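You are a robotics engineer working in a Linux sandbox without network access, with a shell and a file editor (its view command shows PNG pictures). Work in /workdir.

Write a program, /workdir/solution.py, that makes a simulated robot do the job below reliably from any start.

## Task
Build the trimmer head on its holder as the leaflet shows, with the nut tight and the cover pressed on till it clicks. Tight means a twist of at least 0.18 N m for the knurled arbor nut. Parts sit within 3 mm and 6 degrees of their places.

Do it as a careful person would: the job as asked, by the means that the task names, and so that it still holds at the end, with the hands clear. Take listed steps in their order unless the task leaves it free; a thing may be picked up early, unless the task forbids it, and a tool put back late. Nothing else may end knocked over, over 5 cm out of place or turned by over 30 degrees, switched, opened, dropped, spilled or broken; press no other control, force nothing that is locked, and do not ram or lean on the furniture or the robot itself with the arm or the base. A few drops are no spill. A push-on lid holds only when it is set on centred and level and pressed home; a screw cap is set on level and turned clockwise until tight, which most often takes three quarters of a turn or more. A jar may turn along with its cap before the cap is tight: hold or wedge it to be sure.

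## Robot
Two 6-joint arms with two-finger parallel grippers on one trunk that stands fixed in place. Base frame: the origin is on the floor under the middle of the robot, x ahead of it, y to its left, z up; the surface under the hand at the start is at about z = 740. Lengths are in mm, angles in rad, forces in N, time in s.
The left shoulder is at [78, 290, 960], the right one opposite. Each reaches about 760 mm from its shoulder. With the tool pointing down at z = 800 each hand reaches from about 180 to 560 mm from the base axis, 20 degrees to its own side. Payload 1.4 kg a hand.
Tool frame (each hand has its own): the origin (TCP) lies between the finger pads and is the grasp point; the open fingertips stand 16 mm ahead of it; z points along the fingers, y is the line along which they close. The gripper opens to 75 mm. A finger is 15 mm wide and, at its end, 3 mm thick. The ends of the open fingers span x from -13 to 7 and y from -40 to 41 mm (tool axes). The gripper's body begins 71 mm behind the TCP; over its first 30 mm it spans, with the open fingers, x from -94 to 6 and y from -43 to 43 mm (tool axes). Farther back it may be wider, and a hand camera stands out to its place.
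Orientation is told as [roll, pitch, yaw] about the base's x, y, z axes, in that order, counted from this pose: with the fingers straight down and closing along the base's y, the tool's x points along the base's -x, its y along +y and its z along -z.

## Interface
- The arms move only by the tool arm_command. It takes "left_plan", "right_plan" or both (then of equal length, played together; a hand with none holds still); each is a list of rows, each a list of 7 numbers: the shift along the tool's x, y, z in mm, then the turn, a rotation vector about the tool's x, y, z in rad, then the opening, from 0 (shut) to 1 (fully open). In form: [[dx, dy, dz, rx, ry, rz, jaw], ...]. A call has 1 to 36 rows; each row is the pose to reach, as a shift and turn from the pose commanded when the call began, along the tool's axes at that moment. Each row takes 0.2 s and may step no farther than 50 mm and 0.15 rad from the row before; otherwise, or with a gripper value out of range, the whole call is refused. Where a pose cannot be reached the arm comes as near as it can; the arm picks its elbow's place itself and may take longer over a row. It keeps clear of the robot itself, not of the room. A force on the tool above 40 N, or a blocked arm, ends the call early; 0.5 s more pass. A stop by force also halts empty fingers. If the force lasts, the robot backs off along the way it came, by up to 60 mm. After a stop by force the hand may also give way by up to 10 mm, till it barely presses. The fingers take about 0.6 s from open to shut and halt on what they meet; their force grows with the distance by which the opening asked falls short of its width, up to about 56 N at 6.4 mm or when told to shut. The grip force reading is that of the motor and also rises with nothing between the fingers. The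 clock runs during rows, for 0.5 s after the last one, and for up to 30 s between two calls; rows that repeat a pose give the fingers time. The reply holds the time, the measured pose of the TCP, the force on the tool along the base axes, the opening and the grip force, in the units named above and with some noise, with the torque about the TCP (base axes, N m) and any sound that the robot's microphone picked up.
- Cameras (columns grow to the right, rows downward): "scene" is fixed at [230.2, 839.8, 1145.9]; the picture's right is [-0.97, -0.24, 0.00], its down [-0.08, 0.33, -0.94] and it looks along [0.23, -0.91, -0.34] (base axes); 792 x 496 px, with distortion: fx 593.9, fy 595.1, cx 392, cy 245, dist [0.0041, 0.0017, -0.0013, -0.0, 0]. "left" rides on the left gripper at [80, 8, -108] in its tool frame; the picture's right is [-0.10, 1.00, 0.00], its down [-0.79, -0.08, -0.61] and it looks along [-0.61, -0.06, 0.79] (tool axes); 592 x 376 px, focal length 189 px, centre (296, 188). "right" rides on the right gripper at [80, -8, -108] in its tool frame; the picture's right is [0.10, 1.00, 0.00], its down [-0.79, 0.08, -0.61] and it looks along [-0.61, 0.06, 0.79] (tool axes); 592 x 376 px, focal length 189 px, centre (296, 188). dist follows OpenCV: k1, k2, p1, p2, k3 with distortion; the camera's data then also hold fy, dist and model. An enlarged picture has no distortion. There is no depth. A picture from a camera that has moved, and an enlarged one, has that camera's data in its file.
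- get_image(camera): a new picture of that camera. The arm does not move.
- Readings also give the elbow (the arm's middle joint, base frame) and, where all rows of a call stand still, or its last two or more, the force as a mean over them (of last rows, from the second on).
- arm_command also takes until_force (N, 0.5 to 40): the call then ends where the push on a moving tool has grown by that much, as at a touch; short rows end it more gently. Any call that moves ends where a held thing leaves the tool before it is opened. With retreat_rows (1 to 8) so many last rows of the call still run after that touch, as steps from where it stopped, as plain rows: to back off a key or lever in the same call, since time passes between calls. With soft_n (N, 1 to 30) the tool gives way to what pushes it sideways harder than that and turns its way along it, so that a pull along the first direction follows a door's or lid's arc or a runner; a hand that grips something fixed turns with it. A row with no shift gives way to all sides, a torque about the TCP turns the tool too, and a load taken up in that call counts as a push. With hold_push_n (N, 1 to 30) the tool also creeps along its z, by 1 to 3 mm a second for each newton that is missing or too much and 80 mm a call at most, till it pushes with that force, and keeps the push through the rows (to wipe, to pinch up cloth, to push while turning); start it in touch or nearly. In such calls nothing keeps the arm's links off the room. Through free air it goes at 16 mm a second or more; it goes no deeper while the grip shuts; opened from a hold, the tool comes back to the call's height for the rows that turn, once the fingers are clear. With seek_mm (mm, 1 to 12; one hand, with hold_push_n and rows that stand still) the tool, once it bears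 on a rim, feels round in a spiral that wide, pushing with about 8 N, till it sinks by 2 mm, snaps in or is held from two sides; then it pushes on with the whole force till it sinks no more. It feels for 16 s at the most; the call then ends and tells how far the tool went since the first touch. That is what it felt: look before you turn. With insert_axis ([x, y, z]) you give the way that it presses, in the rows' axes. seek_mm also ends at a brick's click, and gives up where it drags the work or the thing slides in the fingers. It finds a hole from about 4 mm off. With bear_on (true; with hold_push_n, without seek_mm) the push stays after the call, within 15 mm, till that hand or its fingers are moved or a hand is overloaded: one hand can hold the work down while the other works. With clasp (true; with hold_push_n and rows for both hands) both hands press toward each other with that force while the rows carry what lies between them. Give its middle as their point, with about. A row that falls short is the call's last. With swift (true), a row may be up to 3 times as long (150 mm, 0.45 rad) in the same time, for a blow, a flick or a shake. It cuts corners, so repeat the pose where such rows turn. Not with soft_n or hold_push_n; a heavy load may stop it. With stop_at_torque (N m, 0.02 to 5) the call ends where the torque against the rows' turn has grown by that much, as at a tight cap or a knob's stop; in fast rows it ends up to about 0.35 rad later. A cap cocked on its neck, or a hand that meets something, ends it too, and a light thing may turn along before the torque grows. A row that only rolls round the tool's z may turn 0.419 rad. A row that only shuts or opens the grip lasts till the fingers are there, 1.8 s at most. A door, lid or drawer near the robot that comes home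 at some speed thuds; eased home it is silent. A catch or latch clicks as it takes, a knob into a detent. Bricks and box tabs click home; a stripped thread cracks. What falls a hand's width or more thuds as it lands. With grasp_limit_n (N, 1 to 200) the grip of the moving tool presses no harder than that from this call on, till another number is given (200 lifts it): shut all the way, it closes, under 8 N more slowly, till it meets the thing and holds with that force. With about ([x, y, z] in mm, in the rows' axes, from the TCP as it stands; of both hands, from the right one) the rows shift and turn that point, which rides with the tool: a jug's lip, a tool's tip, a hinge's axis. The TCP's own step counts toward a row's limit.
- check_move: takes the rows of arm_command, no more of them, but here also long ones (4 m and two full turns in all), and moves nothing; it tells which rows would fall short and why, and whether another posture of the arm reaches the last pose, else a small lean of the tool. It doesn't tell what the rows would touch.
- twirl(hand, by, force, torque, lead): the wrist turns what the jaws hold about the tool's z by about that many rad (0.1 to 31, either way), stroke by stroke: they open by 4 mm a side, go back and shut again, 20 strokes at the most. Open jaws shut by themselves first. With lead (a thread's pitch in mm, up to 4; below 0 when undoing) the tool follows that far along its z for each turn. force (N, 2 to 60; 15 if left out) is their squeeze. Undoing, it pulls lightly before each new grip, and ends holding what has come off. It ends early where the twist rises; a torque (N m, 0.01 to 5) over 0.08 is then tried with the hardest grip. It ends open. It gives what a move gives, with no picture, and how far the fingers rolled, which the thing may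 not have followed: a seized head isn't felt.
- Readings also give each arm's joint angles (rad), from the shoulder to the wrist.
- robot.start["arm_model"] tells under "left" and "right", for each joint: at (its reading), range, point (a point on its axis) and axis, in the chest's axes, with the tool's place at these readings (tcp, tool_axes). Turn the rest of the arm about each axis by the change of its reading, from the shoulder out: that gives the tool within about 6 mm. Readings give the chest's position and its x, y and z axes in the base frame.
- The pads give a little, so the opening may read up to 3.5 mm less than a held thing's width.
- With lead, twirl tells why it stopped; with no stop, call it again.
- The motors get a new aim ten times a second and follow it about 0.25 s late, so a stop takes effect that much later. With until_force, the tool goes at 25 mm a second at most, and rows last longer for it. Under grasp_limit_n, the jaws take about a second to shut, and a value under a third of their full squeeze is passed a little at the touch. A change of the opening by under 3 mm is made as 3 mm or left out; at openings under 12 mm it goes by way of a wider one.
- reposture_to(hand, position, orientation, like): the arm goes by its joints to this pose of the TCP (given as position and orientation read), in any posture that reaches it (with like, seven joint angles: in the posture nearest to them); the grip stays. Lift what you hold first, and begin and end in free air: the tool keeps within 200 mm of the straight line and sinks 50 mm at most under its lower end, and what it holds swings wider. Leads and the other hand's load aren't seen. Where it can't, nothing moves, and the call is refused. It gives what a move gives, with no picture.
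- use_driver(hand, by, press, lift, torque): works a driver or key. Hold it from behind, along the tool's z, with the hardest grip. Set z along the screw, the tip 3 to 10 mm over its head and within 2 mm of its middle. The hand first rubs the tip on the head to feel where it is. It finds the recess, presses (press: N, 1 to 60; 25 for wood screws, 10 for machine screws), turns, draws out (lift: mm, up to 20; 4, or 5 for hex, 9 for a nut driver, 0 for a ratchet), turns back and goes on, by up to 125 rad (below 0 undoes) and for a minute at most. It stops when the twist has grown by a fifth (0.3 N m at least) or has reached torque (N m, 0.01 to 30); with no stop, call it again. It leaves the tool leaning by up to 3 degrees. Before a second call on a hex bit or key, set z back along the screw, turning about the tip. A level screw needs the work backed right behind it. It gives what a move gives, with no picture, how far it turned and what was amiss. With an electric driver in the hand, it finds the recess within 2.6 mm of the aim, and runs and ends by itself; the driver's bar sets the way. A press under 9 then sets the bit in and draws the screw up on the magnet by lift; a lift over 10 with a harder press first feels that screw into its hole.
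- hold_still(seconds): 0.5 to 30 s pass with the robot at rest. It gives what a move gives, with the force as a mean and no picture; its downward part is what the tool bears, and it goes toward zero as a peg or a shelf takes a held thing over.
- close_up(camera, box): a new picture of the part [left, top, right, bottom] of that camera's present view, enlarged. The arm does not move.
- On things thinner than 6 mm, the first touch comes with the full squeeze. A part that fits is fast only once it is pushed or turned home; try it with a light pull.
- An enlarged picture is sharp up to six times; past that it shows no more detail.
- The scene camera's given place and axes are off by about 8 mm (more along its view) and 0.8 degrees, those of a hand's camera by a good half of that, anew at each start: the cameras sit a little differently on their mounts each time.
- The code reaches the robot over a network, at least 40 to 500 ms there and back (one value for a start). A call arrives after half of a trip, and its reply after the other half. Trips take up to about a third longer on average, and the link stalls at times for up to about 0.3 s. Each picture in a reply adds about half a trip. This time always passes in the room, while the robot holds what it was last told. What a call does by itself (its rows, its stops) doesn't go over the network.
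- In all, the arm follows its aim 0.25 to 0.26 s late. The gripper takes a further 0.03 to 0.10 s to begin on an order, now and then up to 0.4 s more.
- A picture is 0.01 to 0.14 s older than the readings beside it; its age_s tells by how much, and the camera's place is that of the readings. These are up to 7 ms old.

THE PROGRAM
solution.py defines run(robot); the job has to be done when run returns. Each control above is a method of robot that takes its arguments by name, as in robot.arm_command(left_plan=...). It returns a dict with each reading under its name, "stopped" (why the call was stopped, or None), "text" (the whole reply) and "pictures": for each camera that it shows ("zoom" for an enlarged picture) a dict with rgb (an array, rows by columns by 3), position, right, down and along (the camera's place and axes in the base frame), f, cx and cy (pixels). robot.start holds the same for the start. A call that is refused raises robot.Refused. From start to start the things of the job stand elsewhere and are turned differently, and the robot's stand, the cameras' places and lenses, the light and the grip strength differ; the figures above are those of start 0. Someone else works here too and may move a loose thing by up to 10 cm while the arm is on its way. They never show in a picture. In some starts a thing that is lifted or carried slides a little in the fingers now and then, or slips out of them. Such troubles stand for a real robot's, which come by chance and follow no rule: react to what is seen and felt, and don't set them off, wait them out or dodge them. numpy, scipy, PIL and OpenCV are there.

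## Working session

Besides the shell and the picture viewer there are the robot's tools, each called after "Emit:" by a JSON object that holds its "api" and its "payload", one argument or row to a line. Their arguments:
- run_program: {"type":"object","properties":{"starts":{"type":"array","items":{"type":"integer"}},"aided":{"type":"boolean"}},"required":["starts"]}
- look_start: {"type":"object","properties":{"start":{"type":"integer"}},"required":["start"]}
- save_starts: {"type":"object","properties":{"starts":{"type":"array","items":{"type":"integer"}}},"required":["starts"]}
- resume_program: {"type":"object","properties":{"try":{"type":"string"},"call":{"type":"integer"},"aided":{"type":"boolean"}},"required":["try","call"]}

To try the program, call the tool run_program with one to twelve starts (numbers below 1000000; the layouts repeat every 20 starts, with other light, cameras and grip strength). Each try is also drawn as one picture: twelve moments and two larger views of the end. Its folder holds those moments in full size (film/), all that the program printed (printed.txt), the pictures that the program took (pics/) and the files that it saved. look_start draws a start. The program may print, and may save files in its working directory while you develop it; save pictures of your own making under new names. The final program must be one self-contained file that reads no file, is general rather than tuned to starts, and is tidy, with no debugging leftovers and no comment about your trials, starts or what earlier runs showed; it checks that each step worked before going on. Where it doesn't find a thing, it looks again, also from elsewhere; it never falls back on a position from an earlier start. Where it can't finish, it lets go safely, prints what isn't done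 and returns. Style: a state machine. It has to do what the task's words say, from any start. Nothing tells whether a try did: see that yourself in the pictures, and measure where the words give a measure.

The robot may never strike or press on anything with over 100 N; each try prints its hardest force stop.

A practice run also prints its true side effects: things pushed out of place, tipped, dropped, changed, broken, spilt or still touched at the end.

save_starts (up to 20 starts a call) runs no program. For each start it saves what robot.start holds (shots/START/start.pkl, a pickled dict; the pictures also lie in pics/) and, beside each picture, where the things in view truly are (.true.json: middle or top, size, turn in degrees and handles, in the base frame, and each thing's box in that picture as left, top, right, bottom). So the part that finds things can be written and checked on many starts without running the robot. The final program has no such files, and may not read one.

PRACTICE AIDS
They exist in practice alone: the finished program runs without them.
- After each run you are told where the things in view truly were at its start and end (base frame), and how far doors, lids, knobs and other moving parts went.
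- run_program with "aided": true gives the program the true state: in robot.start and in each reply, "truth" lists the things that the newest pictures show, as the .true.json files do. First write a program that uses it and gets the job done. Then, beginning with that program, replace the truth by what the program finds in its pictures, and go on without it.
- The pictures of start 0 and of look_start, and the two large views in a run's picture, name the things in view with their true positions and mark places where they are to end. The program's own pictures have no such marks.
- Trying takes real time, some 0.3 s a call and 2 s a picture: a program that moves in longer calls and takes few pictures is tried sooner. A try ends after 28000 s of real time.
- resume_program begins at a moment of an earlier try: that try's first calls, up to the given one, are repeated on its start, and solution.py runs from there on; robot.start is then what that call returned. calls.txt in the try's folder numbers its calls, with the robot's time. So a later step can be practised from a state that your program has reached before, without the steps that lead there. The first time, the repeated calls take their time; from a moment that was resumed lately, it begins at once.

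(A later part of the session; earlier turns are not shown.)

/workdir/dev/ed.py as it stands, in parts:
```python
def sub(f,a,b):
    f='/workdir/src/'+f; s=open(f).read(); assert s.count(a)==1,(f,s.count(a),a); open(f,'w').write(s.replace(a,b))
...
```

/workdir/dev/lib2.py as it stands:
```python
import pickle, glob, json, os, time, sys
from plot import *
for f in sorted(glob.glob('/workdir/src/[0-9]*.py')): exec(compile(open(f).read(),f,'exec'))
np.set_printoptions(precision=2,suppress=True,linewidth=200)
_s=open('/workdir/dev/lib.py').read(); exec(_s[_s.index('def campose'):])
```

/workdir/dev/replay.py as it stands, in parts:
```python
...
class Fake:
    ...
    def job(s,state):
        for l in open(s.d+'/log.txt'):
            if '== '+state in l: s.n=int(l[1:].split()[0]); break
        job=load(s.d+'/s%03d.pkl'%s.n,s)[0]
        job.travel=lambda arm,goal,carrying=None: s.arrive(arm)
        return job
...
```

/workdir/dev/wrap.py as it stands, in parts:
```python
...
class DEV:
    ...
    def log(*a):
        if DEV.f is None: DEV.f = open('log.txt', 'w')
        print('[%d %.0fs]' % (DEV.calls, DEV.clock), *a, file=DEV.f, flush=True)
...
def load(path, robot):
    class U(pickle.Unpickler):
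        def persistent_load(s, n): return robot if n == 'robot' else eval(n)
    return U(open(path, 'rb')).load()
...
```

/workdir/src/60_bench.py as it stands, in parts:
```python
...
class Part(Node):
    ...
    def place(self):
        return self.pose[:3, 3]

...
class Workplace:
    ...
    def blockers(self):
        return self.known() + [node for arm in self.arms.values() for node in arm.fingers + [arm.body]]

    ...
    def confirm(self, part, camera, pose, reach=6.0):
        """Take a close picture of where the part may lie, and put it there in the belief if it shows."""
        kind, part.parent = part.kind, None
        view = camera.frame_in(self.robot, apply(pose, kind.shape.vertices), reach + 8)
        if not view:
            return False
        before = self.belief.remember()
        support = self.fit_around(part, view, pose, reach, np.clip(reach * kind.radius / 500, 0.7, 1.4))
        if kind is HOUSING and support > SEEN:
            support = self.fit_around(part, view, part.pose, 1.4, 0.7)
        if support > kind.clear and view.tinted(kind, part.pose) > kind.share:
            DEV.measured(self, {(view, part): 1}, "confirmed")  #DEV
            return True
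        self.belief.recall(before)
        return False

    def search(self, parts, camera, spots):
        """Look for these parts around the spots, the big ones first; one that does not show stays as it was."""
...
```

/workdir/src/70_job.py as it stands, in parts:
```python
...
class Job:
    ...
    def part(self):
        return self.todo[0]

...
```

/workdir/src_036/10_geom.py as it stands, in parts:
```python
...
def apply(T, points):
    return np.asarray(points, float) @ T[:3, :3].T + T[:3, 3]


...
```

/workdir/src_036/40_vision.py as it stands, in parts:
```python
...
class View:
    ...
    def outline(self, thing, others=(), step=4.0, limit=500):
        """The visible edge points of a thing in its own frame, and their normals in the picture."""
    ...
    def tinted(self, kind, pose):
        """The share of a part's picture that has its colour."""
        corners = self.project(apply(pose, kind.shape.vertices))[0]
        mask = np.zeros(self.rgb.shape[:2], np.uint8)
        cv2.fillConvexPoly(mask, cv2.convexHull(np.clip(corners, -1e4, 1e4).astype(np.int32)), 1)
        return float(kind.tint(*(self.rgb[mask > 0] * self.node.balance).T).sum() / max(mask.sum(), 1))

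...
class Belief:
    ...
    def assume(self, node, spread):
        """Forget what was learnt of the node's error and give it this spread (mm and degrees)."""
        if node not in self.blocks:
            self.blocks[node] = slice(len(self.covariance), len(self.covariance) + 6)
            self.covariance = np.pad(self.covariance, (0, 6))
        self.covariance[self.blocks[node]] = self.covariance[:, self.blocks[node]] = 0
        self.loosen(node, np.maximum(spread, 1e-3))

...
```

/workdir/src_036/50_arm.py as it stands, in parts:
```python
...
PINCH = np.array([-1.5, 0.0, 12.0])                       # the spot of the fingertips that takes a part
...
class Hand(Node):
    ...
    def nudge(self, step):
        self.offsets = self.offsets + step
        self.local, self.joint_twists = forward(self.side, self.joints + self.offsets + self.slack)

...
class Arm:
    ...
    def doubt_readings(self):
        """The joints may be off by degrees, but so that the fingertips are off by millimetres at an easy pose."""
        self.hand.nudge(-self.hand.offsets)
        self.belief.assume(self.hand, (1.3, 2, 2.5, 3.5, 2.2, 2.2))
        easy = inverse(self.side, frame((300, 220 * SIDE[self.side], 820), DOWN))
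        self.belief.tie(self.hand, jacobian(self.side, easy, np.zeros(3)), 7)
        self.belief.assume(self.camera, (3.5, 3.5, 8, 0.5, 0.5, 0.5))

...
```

```bash
cd /workdir && for s in 208 211; do echo == $s; awk '/== carry:spring/,/== check:spring/' runs/036_start$s/log.txt | grep -v "guess\| v[0-9]" | cut -c1-120; done; grep -n "wind \[-13\|wind \[ *-1[0-9]" -B3 -A3 runs/036_start208/log.txt | cut -c1-140 | head -20
```

```text
== 208
[443 1200s] == carry:spring
[449 1208s] watch h 103.5 [-4.38  7.38] tilt 0.2 [0.26 0.45 1.22]
[449 1208s] == align:spring
[454 1228s]    settle 3 h 5.6 [0.35 0.42] [ 0.79 -1.49 -2.34 -0.59  1.59 -0.55]
[460 1228s] watch h 82.3 [1.76 1.34] tilt 0.3 [-0.1 -0.7 -0.1]
[462 1243s]    settle 2 h 3.6 [-0.63  0.54] [-0.25 -5.82 -3.08 -0.2   0.41 -0.33]
[468 1243s] watch h 81.3 [0.17 1.16] tilt 0.6 [ 0.1 -0.1 -1. ]
[470 1263s]    settle 2 h 5.5 [-0.17 -0.72] [ 0.33 -6.82 -5.4  -0.49 -0.21 -0.33]
[476 1263s] watch h 83.9 [ 1.14 -0.26] tilt 0.1 [-1.4 -1.4 -0.3]
[477 1274s]    settle 1 h 8.7 [ 0.52 -0.13] [ 0.35 -5.3  -4.6  -0.87 -1.11 -1.18]
[480 1274s] watch h 86.7 [1.86 1.11] tilt 0.5 [-0.4 -0.3  0.3]
[480 1274s] == insert:spring
[481 1280s] sunk h 79.9 0.8 [-2.2  -1.56 -0.04]
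[482 1286s] wiggled h 77.3 4.3 [0.47 0.13 1.77]
[488 1286s] watch h 78.6 [-3.97 -0.08] tilt 1.3 [0.47 0.13 1.77]
[488 1286s] == lift_off:spring
[495 1300s] watch h 81.7 [-6.43 -1.52] tilt 1.9 [-0.49 -0.34 -1.81]
[495 1300s] == align:spring
[500 1328s]    settle 3 h 8.0 [0.71 0.12] [-0.08 -0.99 -3.84  1.56  0.67 -1.03]
[503 1328s] watch h 87.1 [2.2  1.33] tilt 0.7 [0.6 0.3 0. ]
[505 1339s]    settle 2 h 4.2 [-0.23 -0.83] [ 0.27  0.03 -5.55 -0.18  0.39 -0.01]
[508 1339s] watch h 82.0 [ 0.24 -0.46] tilt 0.5 [-1.7 -0.5  0.4]
[510 1350s]    settle 2 h 4.8 [-0.58 -0.14] [ 0.07 -2.13 -5.74  1.41 -0.36  0.18]
[516 1350s] watch h 82.6 [0.4  0.67] tilt 0.2 [ 0.5  1.3 -1. ]
[516 1350s]    settle 0 h 4.6 [-0.39  0.14] [ 0.07 -2.13 -5.74  1.41 -0.36  0.18]
[516 1350s] == insert:spring
[517 1360s] sunk h 76.3 1.3 [-1.91 -0.97  0.21]
[518 1366s] wiggled h 74.9 2.0 [-0.38 -0.25  0.32]
[519 1368s] lower h 70.8 1.9 [2.35 1.68 1.57]
[525 1368s] watch h 71.3 [-1.18 -0.5 ] tilt 0.7 [2.35 1.68 1.57]
[525 1368s] == press:spring
[525 1368s] == release:spring
[530 1384s] watch h 71.8 [-0.87 -0.43] tilt 0.9 [-0.22 -0.6  -1.43]
[530 1384s] == check:spring
== 211
[482 1283s] == carry:spring
[488 1296s] watch h 91.1 [  1.38 -10.6 ] tilt 2.1 [1.77 1.13 0.71]
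[488 1296s] == align:spring
[494 1320s]    settle 4 h 5.8 [-0.46 -0.63] [-0.4  -1.64 -4.66  0.33 -0.59  0.28]
[500 1320s] watch h 82.9 [ 1.59 -0.03] tilt 0.7 [ 0.5  0.8 -0.2]
[501 1332s]    settle 1 h 6.5 [0.08 0.72] [-0.65 -3.4  -0.37 -2.9  -0.16  0.21]
[504 1332s] watch h 84.3 [2.12 0.98] tilt 0.3 [-1.1 -0.4 -0.4]
[505 1340s]    settle 1 h 5.5 [ 0.09 -0.41] [-0.5  -1.92 -4.33  0.54 -0.7  -0.36]
[511 1340s] watch h 83.4 [1.24 0.07] tilt 0.5 [ 0.2  0.3 -0.8]
[511 1340s]    settle 0 h 5.4 [ 0.16 -0.61] [-0.5  -1.92 -4.33  0.54 -0.7  -0.36]
[511 1340s] == insert:spring
[512 1349s] sunk h 78.4 0.6 [ 0.13 -0.01  0.52]
[513 1355s] wiggled h 73.5 1.4 [2.21 1.18 0.43]
[514 1357s] lower h 71.7 1.0 [ 0.06 -0.78  3.36]
[520 1357s] watch h 72.9 [-0.43 -0.27] tilt 0.2 [ 0.06 -0.78  3.36]
[520 1357s] == press:spring
[520 1357s] == release:spring
[525 1367s] watch h 71.4 [-1.18 -0.82] tilt 0.4 [-0.45 -0.16 -1.69]
[525 1367s] == check:spring
335-[319 945s]   wind [ 7.1 -1.8  4.  -0.3 -1.3 -0.5] [-2.93 -4.68  0.35] 0.03 41.2
336-[321 953s]   wind [-1.1  2.2 -0.5  0.1  0.2  0.4] [-6.08 -2.23  0.13] -0.02 41.2
337-[324 959s]   wind [-8.7 -0.2 -2.9 -0.3  1.4  1.9] [2.52 0.56 2.46] 0.27 26.2
338:[325 961s]   wind [-10.9  -0.3  -4.2  -0.8   2.3   1.4] [2.06 0.28 2.74] 0.15 26.1
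339:[326 963s]   wind [-12.8  -0.6  -5.5  -1.1   2.7   2.3] [ 1.8  -0.5   3.44] 0.33 25.9
340:[327 966s]   wind [-13.9  -1.9  -6.8  -1.3   2.8   2.4] [-0.31 -0.92  4.35] 0.33 26.2
341-[327 966s] == release:nut
342-[332 970s]   v069 2/3 r:hold 44,hous 29,nut 53 | r:hous 11,nut 53 | s:hold 46,hous 26,nut 48
343-[332 970s] watch h 55.2 [0.27 0.09] tilt 0.6 [-1.54 -0.6  -1.43]
```

```bash
cd /workdir && awk '/== tighten:nut/,/== release:nut/' runs/036_start208/log.txt | cut -c1-120; grep "plan arbor" runs/036_start208/log.txt; grep -B3 "== tighten" runs/036_start208/log.txt | cut -c1-150
```

```text
[308 917s] == tighten:nut
[309 923s]   wind [-2.4  2.4 -3.4  0.3  1.   0.1] [4.19 1.59 0.73] 0.01 41.2
[310 925s]   wind [-2.4  3.3 -5.1  0.   0.7  0.4] [ 4.43  2.35 -0.01] 0.03 41.2
[311 927s]   wind [-2.4  2.9 -6.1 -0.1  1.   0.4] [3.36 1.64 0.41] 0.03 41.2
[312 930s]   wind [-2.   1.  -6.5 -0.4  1.1  0.5] [ 3.35  1.33 -0.16] 0.02 41.2
[313 932s]   wind [-1.1  0.7 -7.1 -0.7  0.8  0.3] [ 2.93  1.4  -0.22] 0.02 41.4
[314 934s]   wind [-1.9  0.2 -8.  -0.4  1.3  0.3] [1.36 0.42 1.56] 0.04 41.2
[315 936s]   wind [-1.4  1.1 -5.6 -0.6  0.6  0.2] [-2.33 -2.28 -0.06] 0.03 41.2
[316 938s]   wind [ 0.3  1.9  1.1  0.  -0.   0.3] [-3.89 -3.23  0.34] 0.01 41.2
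[317 941s]   wind [-1.6  1.8 -0.3 -0.2  0.5  0.4] [-5.11 -4.59  0.36] 0.05 41.2
[318 943s]   wind [ 2.8  0.2  1.6 -0.2 -0.4 -0.1] [-3.5  -3.75  0.05] 0.05 41.2
[319 945s]   wind [ 7.1 -1.8  4.  -0.3 -1.3 -0.5] [-2.93 -4.68  0.35] 0.03 41.2
[321 953s]   wind [-1.1  2.2 -0.5  0.1  0.2  0.4] [-6.08 -2.23  0.13] -0.02 41.2
[324 959s]   wind [-8.7 -0.2 -2.9 -0.3  1.4  1.9] [2.52 0.56 2.46] 0.27 26.2
[325 961s]   wind [-10.9  -0.3  -4.2  -0.8   2.3   1.4] [2.06 0.28 2.74] 0.15 26.1
[326 963s]   wind [-12.8  -0.6  -5.5  -1.1   2.7   2.3] [ 1.8  -0.5   3.44] 0.33 25.9
[327 966s]   wind [-13.9  -1.9  -6.8  -1.3   2.8   2.4] [-0.31 -0.92  4.35] 0.33 26.2
[327 966s] == release:nut
[143 427s] plan arbor nut right [ 1.7  0.  28.   0.   0.  30. ]
[150 443s] plan arbor nut right [ 0.2  0.  28.   0.   0.  30. ]
[305 917s]   wind [-1.   0.8 -0.1 -0.  -0.1 -0.1] [-1.42 -0.36  0.29] 0.0 41.2
[308 917s]   v068 0/1 r:hold 39,hous 31,nut 46 | r:hold 10,hous 21,nut 56 | s:hold 44,hous 26,nut 55
[308 917s] watch h 55.2 [ 0.18 -0.08] tilt 0.7 [-1.42 -0.36  0.29]
[308 917s] == tighten:nut
```

```bash
cd /workdir && awk -F'[][ ]' '($2>=745 && $2<=876)' runs/036_start200/log.txt | grep -v "cover\|^\[[0-9]* [0-9]*s\] $" | cut -c1-150
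```

```text
[745 2032s] == find:spool
[748 2032s] candidates wound spool scene [(0.08, [518.0, -300.0])]
[749 2032s]     guess wound spool yaw 1 support 0.05 evidence 1.5 tint 0.15 [ 518.13 -297.49  740.  ]
[750 2032s]   v126 confirmed s:cove 100
[753 2045s] candidates wound spool left [(0.1, [600.0, -90.0]), (0.09, [630.0, -52.0])]
[754 2045s]     guess wound spool yaw 1 support 0.04 evidence -0.4 tint 0.06 [599.91 -88.04 740.01]
[755 2045s]     guess wound spool yaw 2 support 0.19 evidence 3.3 tint 0.11 [630.73 -55.91 740.  ]
[758 2052s] candidates wound spool left []
[761 2057s] candidates wound spool left []
[766 2064s] candidates wound spool left [(0.15, [630.0, -32.0]), (0.1, [610.0, -66.0]), (0.1, [642.0, -64.0]), (0.04, [472.0, -174.0])]
[767 2064s]     guess wound spool yaw -1 support 0.34 evidence 4.3 tint 0.10 [633.55 -33.83 740.  ]
[767 2064s]   v127 confirmed l:spoo 100
[767 2064s] == approach:spool
[767 2064s] plan wound spool right [10.6 72.  49.   0.   0.  30. ]
[772 2082s]     guess wound spool yaw -6 support 0.02 evidence -7.4 tint 0.00 [623.93 -41.58 740.01]
[772 2082s] SETBACK the wound spool is not where it was seen
[775 2091s] == find:spool
[778 2091s] candidates wound spool scene [(0.26, [530.0, -274.0]), (0.08, [519.0, -300.0])]
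[779 2091s]     guess wound spool yaw -3 support 0.14 evidence 33.3 tint 0.16 [ 530.   -273.85  740.  ]
[780 2091s]     guess wound spool yaw 2 support 0.06 evidence 4.6 tint 0.15 [ 518.4  -297.04  739.99]
[781 2091s]   v128 confirmed s:cove 100
[784 2106s] candidates wound spool left [(0.09, [594.0, -90.0])]
[785 2106s]     guess wound spool yaw -0 support 0.00 evidence -1.6 tint 0.09 [599.9 -84.8 740. ]
[788 2112s] candidates wound spool left []
[791 2117s] candidates wound spool left []
[796 2123s] candidates wound spool left [(0.18, [633.0, -40.0]), (0.11, [650.0, -66.0]), (0.09, [609.0, -63.0])]
[797 2123s]     guess wound spool yaw 5 support 0.43 evidence 5.6 tint 0.09 [631.64 -39.86 740.  ]
[797 2123s]   v129 confirmed l:spoo 100
[797 2123s] == approach:spool
[797 2123s] plan wound spool right [ 7. 72. 49.  0.  0. 30.]
[802 2141s]     guess wound spool yaw 5 support 0.03 evidence -7.0 tint 0.00 [619.33 -23.07 740.  ]
[802 2141s] SETBACK the wound spool is not where it was seen
[805 2150s] == find:spool
[808 2150s] candidates wound spool scene [(0.26, [530.0, -274.0]), (0.08, [518.0, -300.0])]
[809 2150s]     guess wound spool yaw -2 support 0.13 evidence 34.5 tint 0.16 [ 530.14 -273.72  739.98]
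[810 2150s]     guess wound spool yaw 2 support 0.06 evidence 3.6 tint 0.15 [ 518.66 -297.01  740.01]
[811 2150s]   v130 confirmed s:cove 100
[814 2165s] candidates wound spool left []
[817 2171s] candidates wound spool left []
[820 2176s] candidates wound spool left []
[824 2182s] candidates wound spool left [(0.1, [630.0, -75.0])]
[825 2182s]     guess wound spool yaw 5 support 0.24 evidence 8.7 tint 0.07 [618.82 -68.04 740.  ]
[830 2196s] candidates wound spool right [(0.23, [524.0, -279.0]), (0.11, [584.0, 93.0]), (0.08, [502.0, -267.0]), (0.07, [504.0, -282.0]), (0.06, [52
[831 2196s]     guess wound spool yaw 7 support 0.31 evidence 71.5 tint 0.07 [ 494.14 -292.69  739.82]
[831 2196s]   v131 confirmed r:spoo 100
[831 2196s] == approach:spool
[831 2196s] plan wound spool right [ 1.7 18.  34.   0.   0.  30. ]
[833 2202s]     guess wound spool yaw 10 support 0.35 evidence 94.8 tint 0.12 [ 498.61 -275.97  739.35]
[833 2202s]   v132 confirmed r:spoo 100
[835 2202s]   v133 0/1 r:spoo 32 | s:spoo 5,f 0,f 13
[835 2202s] plan wound spool right [ 0.2 18.  34.   0.   0.  30. ]
[838 2212s]   v134 0/1 r:spoo 34 | s:spoo 1,f 0,f 9
[838 2212s] == take:spool
[843 2235s]    settle 4 h -0.7 [-0.74  1.15] [-0.44 -2.78 -3.53 -0.55 -1.05  0.39]
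[843 2235s] grip error [-1.   1.2 -0.7  0.1  0.4  0. ] [-0.2 -0.6 -1.7]
[845 2239s] gap 39.8 [-0.05  0.16  0.17]
[848 2241s]   v135 0/1 r:spoo 54 | s:spoo 3
[848 2241s] in hand [ 4.3 -0.4  1.8 -1.  -4.1 -1. ] 39.8
[848 2241s] == carry:spool
[852 2248s]   v136 9/12 r:hold 20,hous 7,spoo 57 | s:hold 53,hous 44,spoo 23
[852 2248s] SETBACK the wound spool is not where it should be
[854 2248s]   v137 0/1 r:spoo 55 | s:spoo 15
[861 2275s] == find:spool
[861 2275s] == approach:spool
[861 2275s] plan wound spool right [  1.7 -18.   34.    0.    0.   30. ]
[863 2280s]     guess wound spool yaw 11 support 0.04 evidence -2.6 tint 0.04 [ 485.81 -269.27  742.4 ]
[863 2280s] SETBACK the wound spool is not where it was seen
[866 2287s] == find:spool
[869 2287s] candidates wound spool scene [(0.38, [510.0, -206.0]), (0.06, [508.0, -244.0]), (0.06, [478.0, -230.0])]
[870 2287s]     guess wound spool yaw -3 support 0.53 evidence 180.4 tint 0.19 [ 510.06 -205.64  739.89]
[870 2287s]   v138 confirmed s:spoo 100
[871 2287s]   v139 confirmed s:cove 100
[871 2287s] == approach:spool
[871 2287s] plan wound spool right [ 1.8 36.  34.   0.   0.  30. ]
[873 2301s]     guess wound spool yaw -3 support 0.63 evidence 181.8 tint 0.15 [ 505.89 -203.67  739.99]
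[873 2301s]   v140 confirmed r:spoo 100
[875 2301s]   v141 0/1 r:spoo 62 | s:spoo 54,f 27,f 45
[875 2301s] plan wound spool right [ 0.3 36.  34.   0.   0.  30. ]
```

```bash
cd /workdir && python - <<'EOF'
import cv2,numpy as np
d='runs/036_start200/'
a=[cv2.imread(d+'v%03d.jpg'%k) for k in (125,127,131,133,136)]
cv2.imwrite('/tmp/m.jpg',cv2.resize(np.vstack([a[0],np.hstack([a[1],a[2]]),a[3],a[4]]),None,fx=0.8,fy=0.8))
EOF
```

```text
(no output)
```

View /tmp/m.jpg

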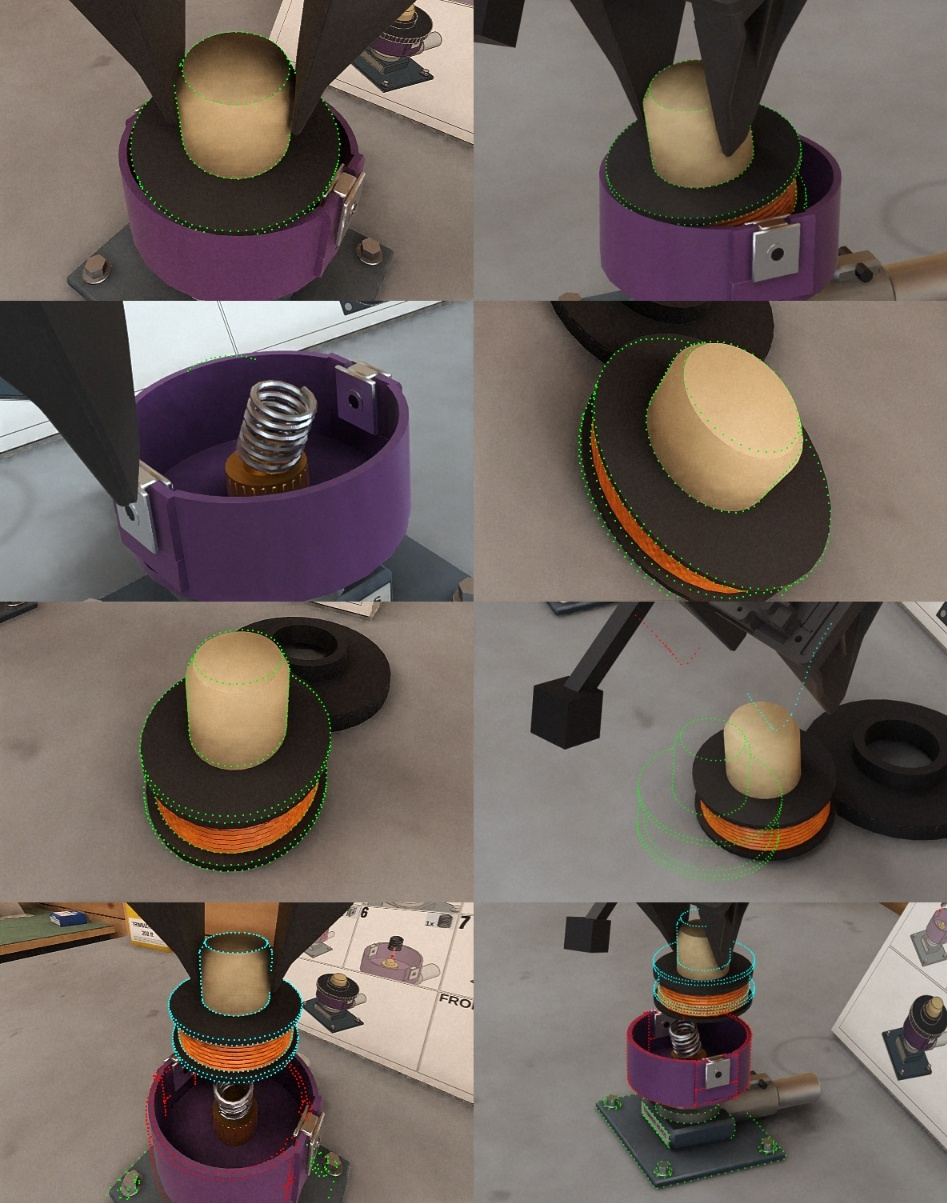

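```bash
cd /workdir && python - <<'EOF'
import glob,re
for f in sorted(glob.glob('runs/0*/log.txt')):
    L=open(f).read().splitlines(); st=''
    for i,l in enumerate(L):
        if '== ' in l: st=l.split('== ')[1]
        if 'reply' in l and 'left the tool' in l:
            after=[x for x in L[i+1:i+60] if 'SETBACK' in x and 'left the tool' not in x]
            print(f[5:-8].ljust(13),st.ljust(16),re.search(r'row \d+',l)[0],'thud' if 'thud' in l else '',after[0][:70] if after else '')
EOF
```

```text
020_start3    screw:nut        row 21  
030_start45   carry:cup        row 4  
030_start45   carry:spring     row 5  
030_start45   carry:spring     row 5  
030_start50   carry:spool      row 3  
030_start53   carry:spring     row 5  
030_start53   carry:spool      row 4  
031_start56   take:cup         row 5  [68 155s] SETBACK the guard cup is not where it was seen
031_start60   take:spool       row 5  
031_start75   take:eyelet      row 4  
034_start130  tighten:nut      row 6  
034_start131  take:cup         row 5  [67 206s] SETBACK the guard cup is not where it was seen
034_start139  carry:spool      row 3  [484 960s] SETBACK the spool cover is gone from under the hand
034_start139  carry:cover      row 5  
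034_start154  recover:eyelet   row 7  
036_start200  take:cup         row 5  
036_start200  recover:spool    row 4 thud [772 2082s] SETBACK the wound spool is not where it was seen
036_start215  move_aside:eyelet row 6  
```

```bash
cd /workdir && cat > dev/t55.py <<'EOF'
exec(open('/workdir/dev/replay.py').read())
for f in sorted(glob.glob('/workdir/runs/03*/log.txt')):
    for l in open(f):
        if 'reply' in l and 'left the tool' in l:
            n=int(l[1:].split()[0])
            try: job=load(f[:-7]+'s%03d.pkl'%n,None)[0]
            except Exception as e: print(f[14:-8],'?',e); continue
            print(f[14:-8],job.part.kind.name,job.part.place.round(),'from',apply(job.origin,PINCH).round()[:2])
EOF
python dev/t55.py
```

```text
030_start45 guard cup [364.  19. 826.] from [367.  22.]
030_start45 spool spring [ 504. -122.  840.] from [ 506. -122.]
030_start45 spool spring [ 528. -152.  851.] from [ 530. -152.]
030_start50 wound spool [ 435. -301.  815.] from [ 441. -299.]
030_start53 spool spring [ 546. -183.  846.] from [ 544. -183.]
030_start53 wound spool [ 463. -274.  834.] from [ 468. -275.]
031_start56 guard cup [423.  69. 764.] from [423.  69.]
031_start60 wound spool [ 455. -278.  765.] from [ 453. -278.]
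031_start75 line eyelet [631.  69. 738.] from [631.  69.]
034_start130 arbor nut [548.  -8. 794.] from [ 442. -157.]
034_start131 guard cup [375.  83. 762.] from [376.  84.]
034_start139 wound spool [ 419. -255.  817.] from [ 424. -255.]
034_start139 spool cover [ 579. -223.  841.] from [ 580. -222.]
034_start154 line eyelet [443. 213. 765.] from [448. 215.]
036_start200 guard cup [449. 109. 763.] from [450. 109.]
036_start200 wound spool [ 468. -278.  814.] from [ 450. -278.]
036_start215 line eyelet [443. 212. 735.] from [450. 210.]
```

```bash
cd /workdir && PYTHONPATH=dev python - <<'EOF'
from ed import *
sub('60_bench.py',"""        if support > kind.clear and view.tinted(kind, part.pose) > kind.share:
""","""        in_sight = len(view.outline(part, self.blockers())[0]) > len(view.outline(part)[0]) / 3
        if in_sight and support > kind.clear and view.tinted(kind, part.pose) > kind.share:
""")
sub('50_arm.py',"""        self.hand.nudge(-self.hand.offsets)
        self.belief.assume(self.hand""","""        self.belief.assume(self.hand""")
EOF
./build.sh && rm -rf runs/033_*/pics
```

```text
(no output)
```

Emit:
{"api": "run_program", "payload": {
  "starts": [218,200,222,224,225,227,229,232,233,237,238,239]
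}}

```text
start 218: the program ran to its end; ended at 1094 s after 505 calls; force stops 0; side effects: none; picture: runs/037_start218/film.png
truly, at the start (base frame, mm): guard cup middle [469.0, 146.0, 746.0], turned -119.0 degrees; spool housing middle [565.0, 352.0, 759.0], turned -113.0 degrees; line eyelet middle [464.0, 58.0, 751.0], turned -105.0 degrees; line eyelet middle [541.0, 125.0, 751.0], turned -68.0 degrees; spool spring middle [512.0, -176.0, 752.0], turned -118.0 degrees; wound spool middle [450.0, -296.0, 771.0], turned -108.0 degrees; knurled arbor nut middle [408.0, -97.0, 751.0], turned -70.0 degrees; spool cover middle [624.0, -329.0, 750.0], turned -110.0 degrees
truly, at the end (base frame, mm): guard cup middle [549.0, 0.0, 784.0], turned -104.0 degrees; spool housing middle [550.0, 0.0, 810.0], turned -88.0 degrees; line eyelet middle [551.0, -45.0, 818.0], turned -88.0 degrees; line eyelet middle [548.0, 45.0, 818.0], turned -88.0 degrees; spool spring middle [549.0, 0.0, 823.0], turned -89.0 degrees; wound spool middle [549.0, -1.0, 831.0], turned -72.0 degrees; knurled arbor nut middle [550.0, 0.0, 806.0], turned -69.0 degrees; spool cover middle [550.0, 0.0, 833.0], turned -74.0 degrees
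setback: the spool spring is not where it was seen
the trimmer head is built

start 200: the program ran to its end; ended at 1215 s after 519 calls; force stops 0; side effects: none; picture: runs/037_start200/film.png
truly, at the start (base frame, mm): guard cup middle [448.0, 109.0, 746.0], turned -91.0 degrees; spool housing middle [482.0, 333.0, 759.0], turned -50.0 degrees; line eyelet middle [545.0, 173.0, 751.0], turned -68.0 degrees; line eyelet middle [665.0, 86.0, 751.0], turned -74.0 degrees; spool spring middle [521.0, -133.0, 752.0], turned -92.0 degrees; wound spool middle [449.0, -283.0, 771.0], turned -116.0 degrees; knurled arbor nut middle [416.0, -178.0, 751.0], turned -53.0 degrees; spool cover middle [615.0, -283.0, 750.0], turned -111.0 degrees
truly, at the end (base frame, mm): guard cup middle [549.0, 0.0, 784.0], turned -96.0 degrees; spool housing middle [550.0, 0.0, 810.0], turned -88.0 degrees; line eyelet middle [552.0, -45.0, 818.0], turned -88.0 degrees; line eyelet middle [549.0, 45.0, 818.0], turned -88.0 degrees; wound spool middle [550.0, 0.0, 831.0], turned -87.0 degrees; knurled arbor nut middle [550.0, 0.0, 806.0], turned -27.0 degrees; spool cover middle [550.0, 0.0, 833.0], turned -76.0 degrees
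the trimmer head is built

start 222: the program ran to its end; ended at 983 s after 504 calls; force stops 0; side effects: none; picture: runs/037_start222/film.png
truly, at the start (base frame, mm): guard cup middle [407.0, 183.0, 746.0], turned -107.0 degrees; spool housing middle [433.0, 313.0, 759.0], turned -100.0 degrees; line eyelet middle [575.0, 210.0, 751.0], turned -106.0 degrees; line eyelet middle [551.0, 107.0, 751.0], turned -101.0 degrees; spool spring middle [527.0, -137.0, 752.0], turned -84.0 degrees; wound spool middle [404.0, -234.0, 771.0], turned -83.0 degrees; knurled arbor nut middle [378.0, -30.0, 751.0], turned -106.0 degrees; spool cover middle [555.0, -314.0, 750.0], turned -99.0 degrees
truly, at the end (base frame, mm): guard cup middle [549.0, 0.0, 784.0], turned -139.0 degrees; spool housing middle [550.0, 0.0, 810.0], turned -91.0 degrees; line eyelet middle [550.0, 45.0, 818.0], turned -91.0 degrees; line eyelet middle [549.0, -46.0, 818.0], turned -91.0 degrees; spool spring middle [549.0, 0.0, 823.0], turned -54.0 degrees; wound spool middle [550.0, 0.0, 831.0], turned -59.0 degrees; knurled arbor nut middle [550.0, 0.0, 806.0], turned -104.0 degrees; spool cover middle [550.0, 0.0, 833.0], turned -68.0 degrees
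the trimmer head is built

start 224: the program ran to its end; ended at 1132 s after 525 calls; force stops 0; side effects: none; picture: runs/037_start224/film.png
truly, at the start (base frame, mm): guard cup middle [350.0, 112.0, 746.0], turned -96.0 degrees; spool housing middle [471.0, 319.0, 759.0], turned -75.0 degrees; line eyelet middle [591.0, 117.0, 751.0], turned -93.0 degrees; line eyelet middle [491.0, 94.0, 751.0], turned -112.0 degrees; spool spring middle [464.0, -71.0, 752.0], turned -58.0 degrees; wound spool middle [408.0, -275.0, 771.0], turned -109.0 degrees; knurled arbor nut middle [495.0, -195.0, 751.0], turned -126.0 degrees; spool cover middle [615.0, -232.0, 750.0], turned -93.0 degrees
truly, at the end (base frame, mm): guard cup middle [550.0, 0.0, 784.0], turned -113.0 degrees; spool housing middle [550.0, 0.0, 810.0], turned -92.0 degrees; line eyelet middle [552.0, 44.0, 818.0], turned -93.0 degrees; line eyelet middle [548.0, -46.0, 818.0], turned -92.0 degrees; spool spring middle [551.0, 0.0, 823.0], turned -67.0 degrees; wound spool middle [549.0, -1.0, 831.0], turned -87.0 degrees; knurled arbor nut middle [550.0, 0.0, 806.0], turned -69.0 degrees; spool cover middle [550.0, 0.0, 833.0], turned -72.0 degrees
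the trimmer head is built

start 225: the program ran to its end; ended at 1026 s after 520 calls; force stops 0; side effects: none; picture: runs/037_start225/film.png
truly, at the start (base frame, mm): guard cup middle [374.0, 24.0, 746.0], turned -107.0 degrees; spool housing middle [599.0, 334.0, 759.0], turned -103.0 degrees; line eyelet middle [616.0, 210.0, 751.0], turned -93.0 degrees; line eyelet middle [456.0, 130.0, 751.0], turned -91.0 degrees; spool spring middle [514.0, -123.0, 752.0], turned -92.0 degrees; wound spool middle [411.0, -238.0, 771.0], turned -81.0 degrees; knurled arbor nut middle [468.0, -106.0, 751.0], turned -55.0 degrees; spool cover middle [565.0, -266.0, 750.0], turned -90.0 degrees
truly, at the end (base frame, mm): guard cup middle [550.0, 0.0, 784.0], turned -127.0 degrees; spool housing middle [550.0, 0.0, 810.0], turned -90.0 degrees; line eyelet middle [550.0, 45.0, 818.0], turned -90.0 degrees; line eyelet middle [549.0, -46.0, 818.0], turned -90.0 degrees; spool spring middle [549.0, 0.0, 823.0], turned -53.0 degrees; wound spool middle [549.0, -1.0, 831.0], turned -51.0 degrees; knurled arbor nut middle [550.0, 0.0, 806.0], turned -33.0 degrees; spool cover middle [550.0, 0.0, 833.0], turned -61.0 degrees
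the trimmer head is built

start 227: the program ran to its end; ended at 1253 s after 631 calls; force stops 0; side effects: none; picture: runs/037_start227/film.png
truly, at the start (base frame, mm): guard cup middle [473.0, 126.0, 746.0], turned -117.0 degrees; spool housing middle [584.0, 273.0, 759.0], turned -100.0 degrees; line eyelet middle [512.0, 194.0, 751.0], turned -65.0 degrees; line eyelet middle [596.0, 139.0, 751.0], turned -58.0 degrees; spool spring middle [495.0, -137.0, 752.0], turned -113.0 degrees; wound spool middle [428.0, -227.0, 771.0], turned -93.0 degrees; knurled arbor nut middle [413.0, -108.0, 751.0], turned -122.0 degrees; spool cover middle [600.0, -324.0, 750.0], turned -76.0 degrees
truly, at the end (base frame, mm): guard cup middle [549.0, 0.0, 784.0], turned -134.0 degrees; spool housing middle [550.0, 0.0, 810.0], turned -88.0 degrees; line eyelet middle [551.0, -45.0, 818.0], turned -87.0 degrees; spool spring middle [549.0, 0.0, 823.0], turned -84.0 degrees; wound spool middle [549.0, 0.0, 831.0], turned -68.0 degrees; knurled arbor nut middle [550.0, 0.0, 806.0], turned -102.0 degrees; spool cover middle [550.0, 0.0, 833.0], turned -44.0 degrees
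the trimmer head is built

start 229: the program ran to its end; ended at 1190 s after 562 calls; force stops 0; side effects: none; picture: runs/037_start229/film.png
truly, at the start (base frame, mm): guard cup middle [470.0, 178.0, 746.0], turned -118.0 degrees; spool housing middle [562.0, 313.0, 759.0], turned -98.0 degrees; line eyelet middle [617.0, 176.0, 751.0], turned -69.0 degrees; line eyelet middle [426.0, 53.0, 751.0], turned -128.0 degrees; spool spring middle [545.0, -142.0, 752.0], turned -115.0 degrees; wound spool middle [423.0, -240.0, 771.0], turned -77.0 degrees; knurled arbor nut middle [456.0, -14.0, 751.0], turned -107.0 degrees; spool cover middle [562.0, -240.0, 750.0], turned -92.0 degrees
truly, at the end (base frame, mm): guard cup middle [550.0, 1.0, 784.0], turned -139.0 degrees; spool housing middle [550.0, 0.0, 810.0], turned -88.0 degrees; line eyelet middle [552.0, -46.0, 818.0], turned -88.0 degrees; line eyelet middle [549.0, 44.0, 818.0], turned -88.0 degrees; spool spring middle [550.0, 0.0, 823.0], turned -78.0 degrees; wound spool middle [550.0, 0.0, 831.0], turned -53.0 degrees; knurled arbor nut middle [550.0, 0.0, 806.0], turned -84.0 degrees; spool cover middle [550.0, 0.0, 833.0], turned -69.0 degrees
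setback: the spool spring is not where it was seen
the trimmer head is built

start 232: the program ran to its end; ended at 1156 s after 546 calls; force stops 0; side effects: none; picture: runs/037_start232/film.png
truly, at the start (base frame, mm): guard cup middle [423.0, 150.0, 746.0], turned -117.0 degrees; spool housing middle [472.0, 309.0, 759.0], turned -85.0 degrees; line eyelet middle [493.0, 161.0, 751.0], turned -75.0 degrees; line eyelet middle [570.0, 178.0, 751.0], turned -58.0 degrees; spool spring middle [607.0, -111.0, 752.0], turned -66.0 degrees; wound spool middle [438.0, -234.0, 771.0], turned -115.0 degrees; knurled arbor nut middle [459.0, -115.0, 751.0], turned -76.0 degrees; spool cover middle [688.0, -281.0, 750.0], turned -126.0 degrees
truly, at the end (base frame, mm): guard cup middle [550.0, 0.0, 784.0], turned -154.0 degrees; spool housing middle [550.0, 0.0, 810.0], turned -88.0 degrees; line eyelet middle [549.0, 45.0, 818.0], turned -89.0 degrees; line eyelet middle [552.0, -45.0, 818.0], turned -88.0 degrees; wound spool middle [550.0, -1.0, 831.0], turned -96.0 degrees; knurled arbor nut middle [550.0, 0.0, 806.0], turned -45.0 degrees; spool cover middle [550.0, 0.0, 833.0], turned -97.0 degrees
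the trimmer head is built

start 233: the program ran to its end; ended at 1112 s after 567 calls; force stops 1, the hardest at 40 N; side effects: none; picture: runs/037_start233/film.png
truly, at the start (base frame, mm): guard cup middle [471.0, 180.0, 746.0], turned -96.0 degrees; spool housing middle [428.0, 303.0, 759.0], turned -113.0 degrees; line eyelet middle [455.0, 48.0, 751.0], turned -100.0 degrees; line eyelet middle [612.0, 107.0, 751.0], turned -97.0 degrees; spool spring middle [542.0, -175.0, 752.0], turned -55.0 degrees; wound spool middle [468.0, -269.0, 771.0], turned -87.0 degrees; knurled arbor nut middle [459.0, -51.0, 751.0], turned -72.0 degrees; spool cover middle [608.0, -303.0, 750.0], turned -119.0 degrees
truly, at the end (base frame, mm): guard cup middle [550.0, 0.0, 784.0], turned -166.0 degrees; spool housing middle [550.0, 0.0, 810.0], turned -88.0 degrees; line eyelet middle [551.0, -46.0, 818.0], turned -88.0 degrees; line eyelet middle [549.0, 44.0, 818.0], turned -88.0 degrees; spool spring middle [549.0, 0.0, 823.0], turned -2.0 degrees; wound spool middle [550.0, 0.0, 831.0], turned -50.0 degrees; knurled arbor nut middle [550.0, 0.0, 806.0], turned -58.0 degrees; spool cover middle [550.0, 0.0, 833.0], turned -89.0 degrees
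setback: stopped in row 3 (right hand): the force on the tool passed its limit at 40 N (the readings are from after the stop); the commanded pose is now the measured one
the trimmer head is built

start 237: the program ran to its end; ended at 1142 s after 513 calls; force stops 0; side effects: none; picture: runs/037_start237/film.png
truly, at the start (base frame, mm): guard cup middle [458.0, 147.0, 746.0], turned -72.0 degrees; spool housing middle [502.0, 304.0, 759.0], turned -50.0 degrees; line eyelet middle [431.0, 85.0, 751.0], turned -41.0 degrees; line eyelet middle [574.0, 122.0, 751.0], turned -79.0 degrees; spool spring middle [570.0, -115.0, 752.0], turned -99.0 degrees; wound spool middle [439.0, -228.0, 771.0], turned -125.0 degrees; knurled arbor nut middle [459.0, -124.0, 751.0], turned -101.0 degrees; spool cover middle [591.0, -338.0, 750.0], turned -107.0 degrees
truly, at the end (base frame, mm): guard cup middle [549.0, 0.0, 784.0], turned -105.0 degrees; spool housing middle [550.0, 0.0, 810.0], turned -89.0 degrees; line eyelet middle [550.0, 45.0, 818.0], turned -90.0 degrees; line eyelet middle [551.0, -45.0, 818.0], turned -90.0 degrees; wound spool middle [550.0, 1.0, 831.0], turned -98.0 degrees; knurled arbor nut middle [550.0, 0.0, 806.0], turned -71.0 degrees; spool cover middle [550.0, 0.0, 833.0], turned -73.0 degrees
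the trimmer head is built

start 238: the program ran to its end; ended at 1152 s after 519 calls; force stops 0; side effects: none; picture: runs/037_start238/film.png
truly, at the start (base frame, mm): guard cup middle [469.0, 146.0, 746.0], turned -119.0 degrees; spool housing middle [565.0, 352.0, 759.0], turned -113.0 degrees; line eyelet middle [464.0, 58.0, 751.0], turned -105.0 degrees; line eyelet middle [541.0, 125.0, 751.0], turned -68.0 degrees; spool spring middle [512.0, -176.0, 752.0], turned -118.0 degrees; wound spool middle [450.0, -296.0, 771.0], turned -108.0 degrees; knurled arbor nut middle [408.0, -97.0, 751.0], turned -70.0 degrees; spool cover middle [624.0, -329.0, 750.0], turned -110.0 degrees
truly, at the end (base frame, mm): guard cup middle [550.0, 0.0, 784.0], turned -105.0 degrees; spool housing middle [550.0, 0.0, 810.0], turned -88.0 degrees; line eyelet middle [551.0, -46.0, 818.0], turned -88.0 degrees; line eyelet middle [548.0, 45.0, 818.0], turned -88.0 degrees; spool spring middle [549.0, 0.0, 823.0], turned -88.0 degrees; wound spool middle [549.0, -1.0, 831.0], turned -73.0 degrees; knurled arbor nut middle [550.0, 0.0, 806.0], turned -69.0 degrees; spool cover middle [550.0, 0.0, 833.0], turned -74.0 degrees
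the trimmer head is built

start 239: the program ran to its end; ended at 1138 s after 553 calls; force stops 0; side effects: none; picture: runs/037_start239/film.png
truly, at the start (base frame, mm): guard cup middle [396.0, 69.0, 746.0], turned -97.0 degrees; spool housing middle [390.0, 273.0, 759.0], turned -64.0 degrees; line eyelet middle [499.0, 136.0, 751.0], turned -57.0 degrees; line eyelet middle [428.0, 15.0, 751.0], turned -94.0 degrees; spool spring middle [613.0, -156.0, 752.0], turned -118.0 degrees; wound spool middle [411.0, -254.0, 771.0], turned -97.0 degrees; knurled arbor nut middle [365.0, -112.0, 751.0], turned -67.0 degrees; spool cover middle [552.0, -278.0, 750.0], turned -108.0 degrees
truly, at the end (base frame, mm): guard cup middle [550.0, 0.0, 784.0], turned -75.0 degrees; spool housing middle [550.0, 0.0, 810.0], turned -88.0 degrees; line eyelet middle [548.0, 45.0, 818.0], turned -88.0 degrees; line eyelet middle [552.0, -45.0, 818.0], turned -88.0 degrees; spool spring middle [549.0, 0.0, 823.0], turned -87.0 degrees; wound spool middle [550.0, 0.0, 831.0], turned -60.0 degrees; knurled arbor nut middle [550.0, 0.0, 806.0], turned -35.0 degrees; spool cover middle [550.0, 0.0, 833.0], turned -77.0 degrees
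setback: the fingers have not got the spool spring
the trimmer head is built
```

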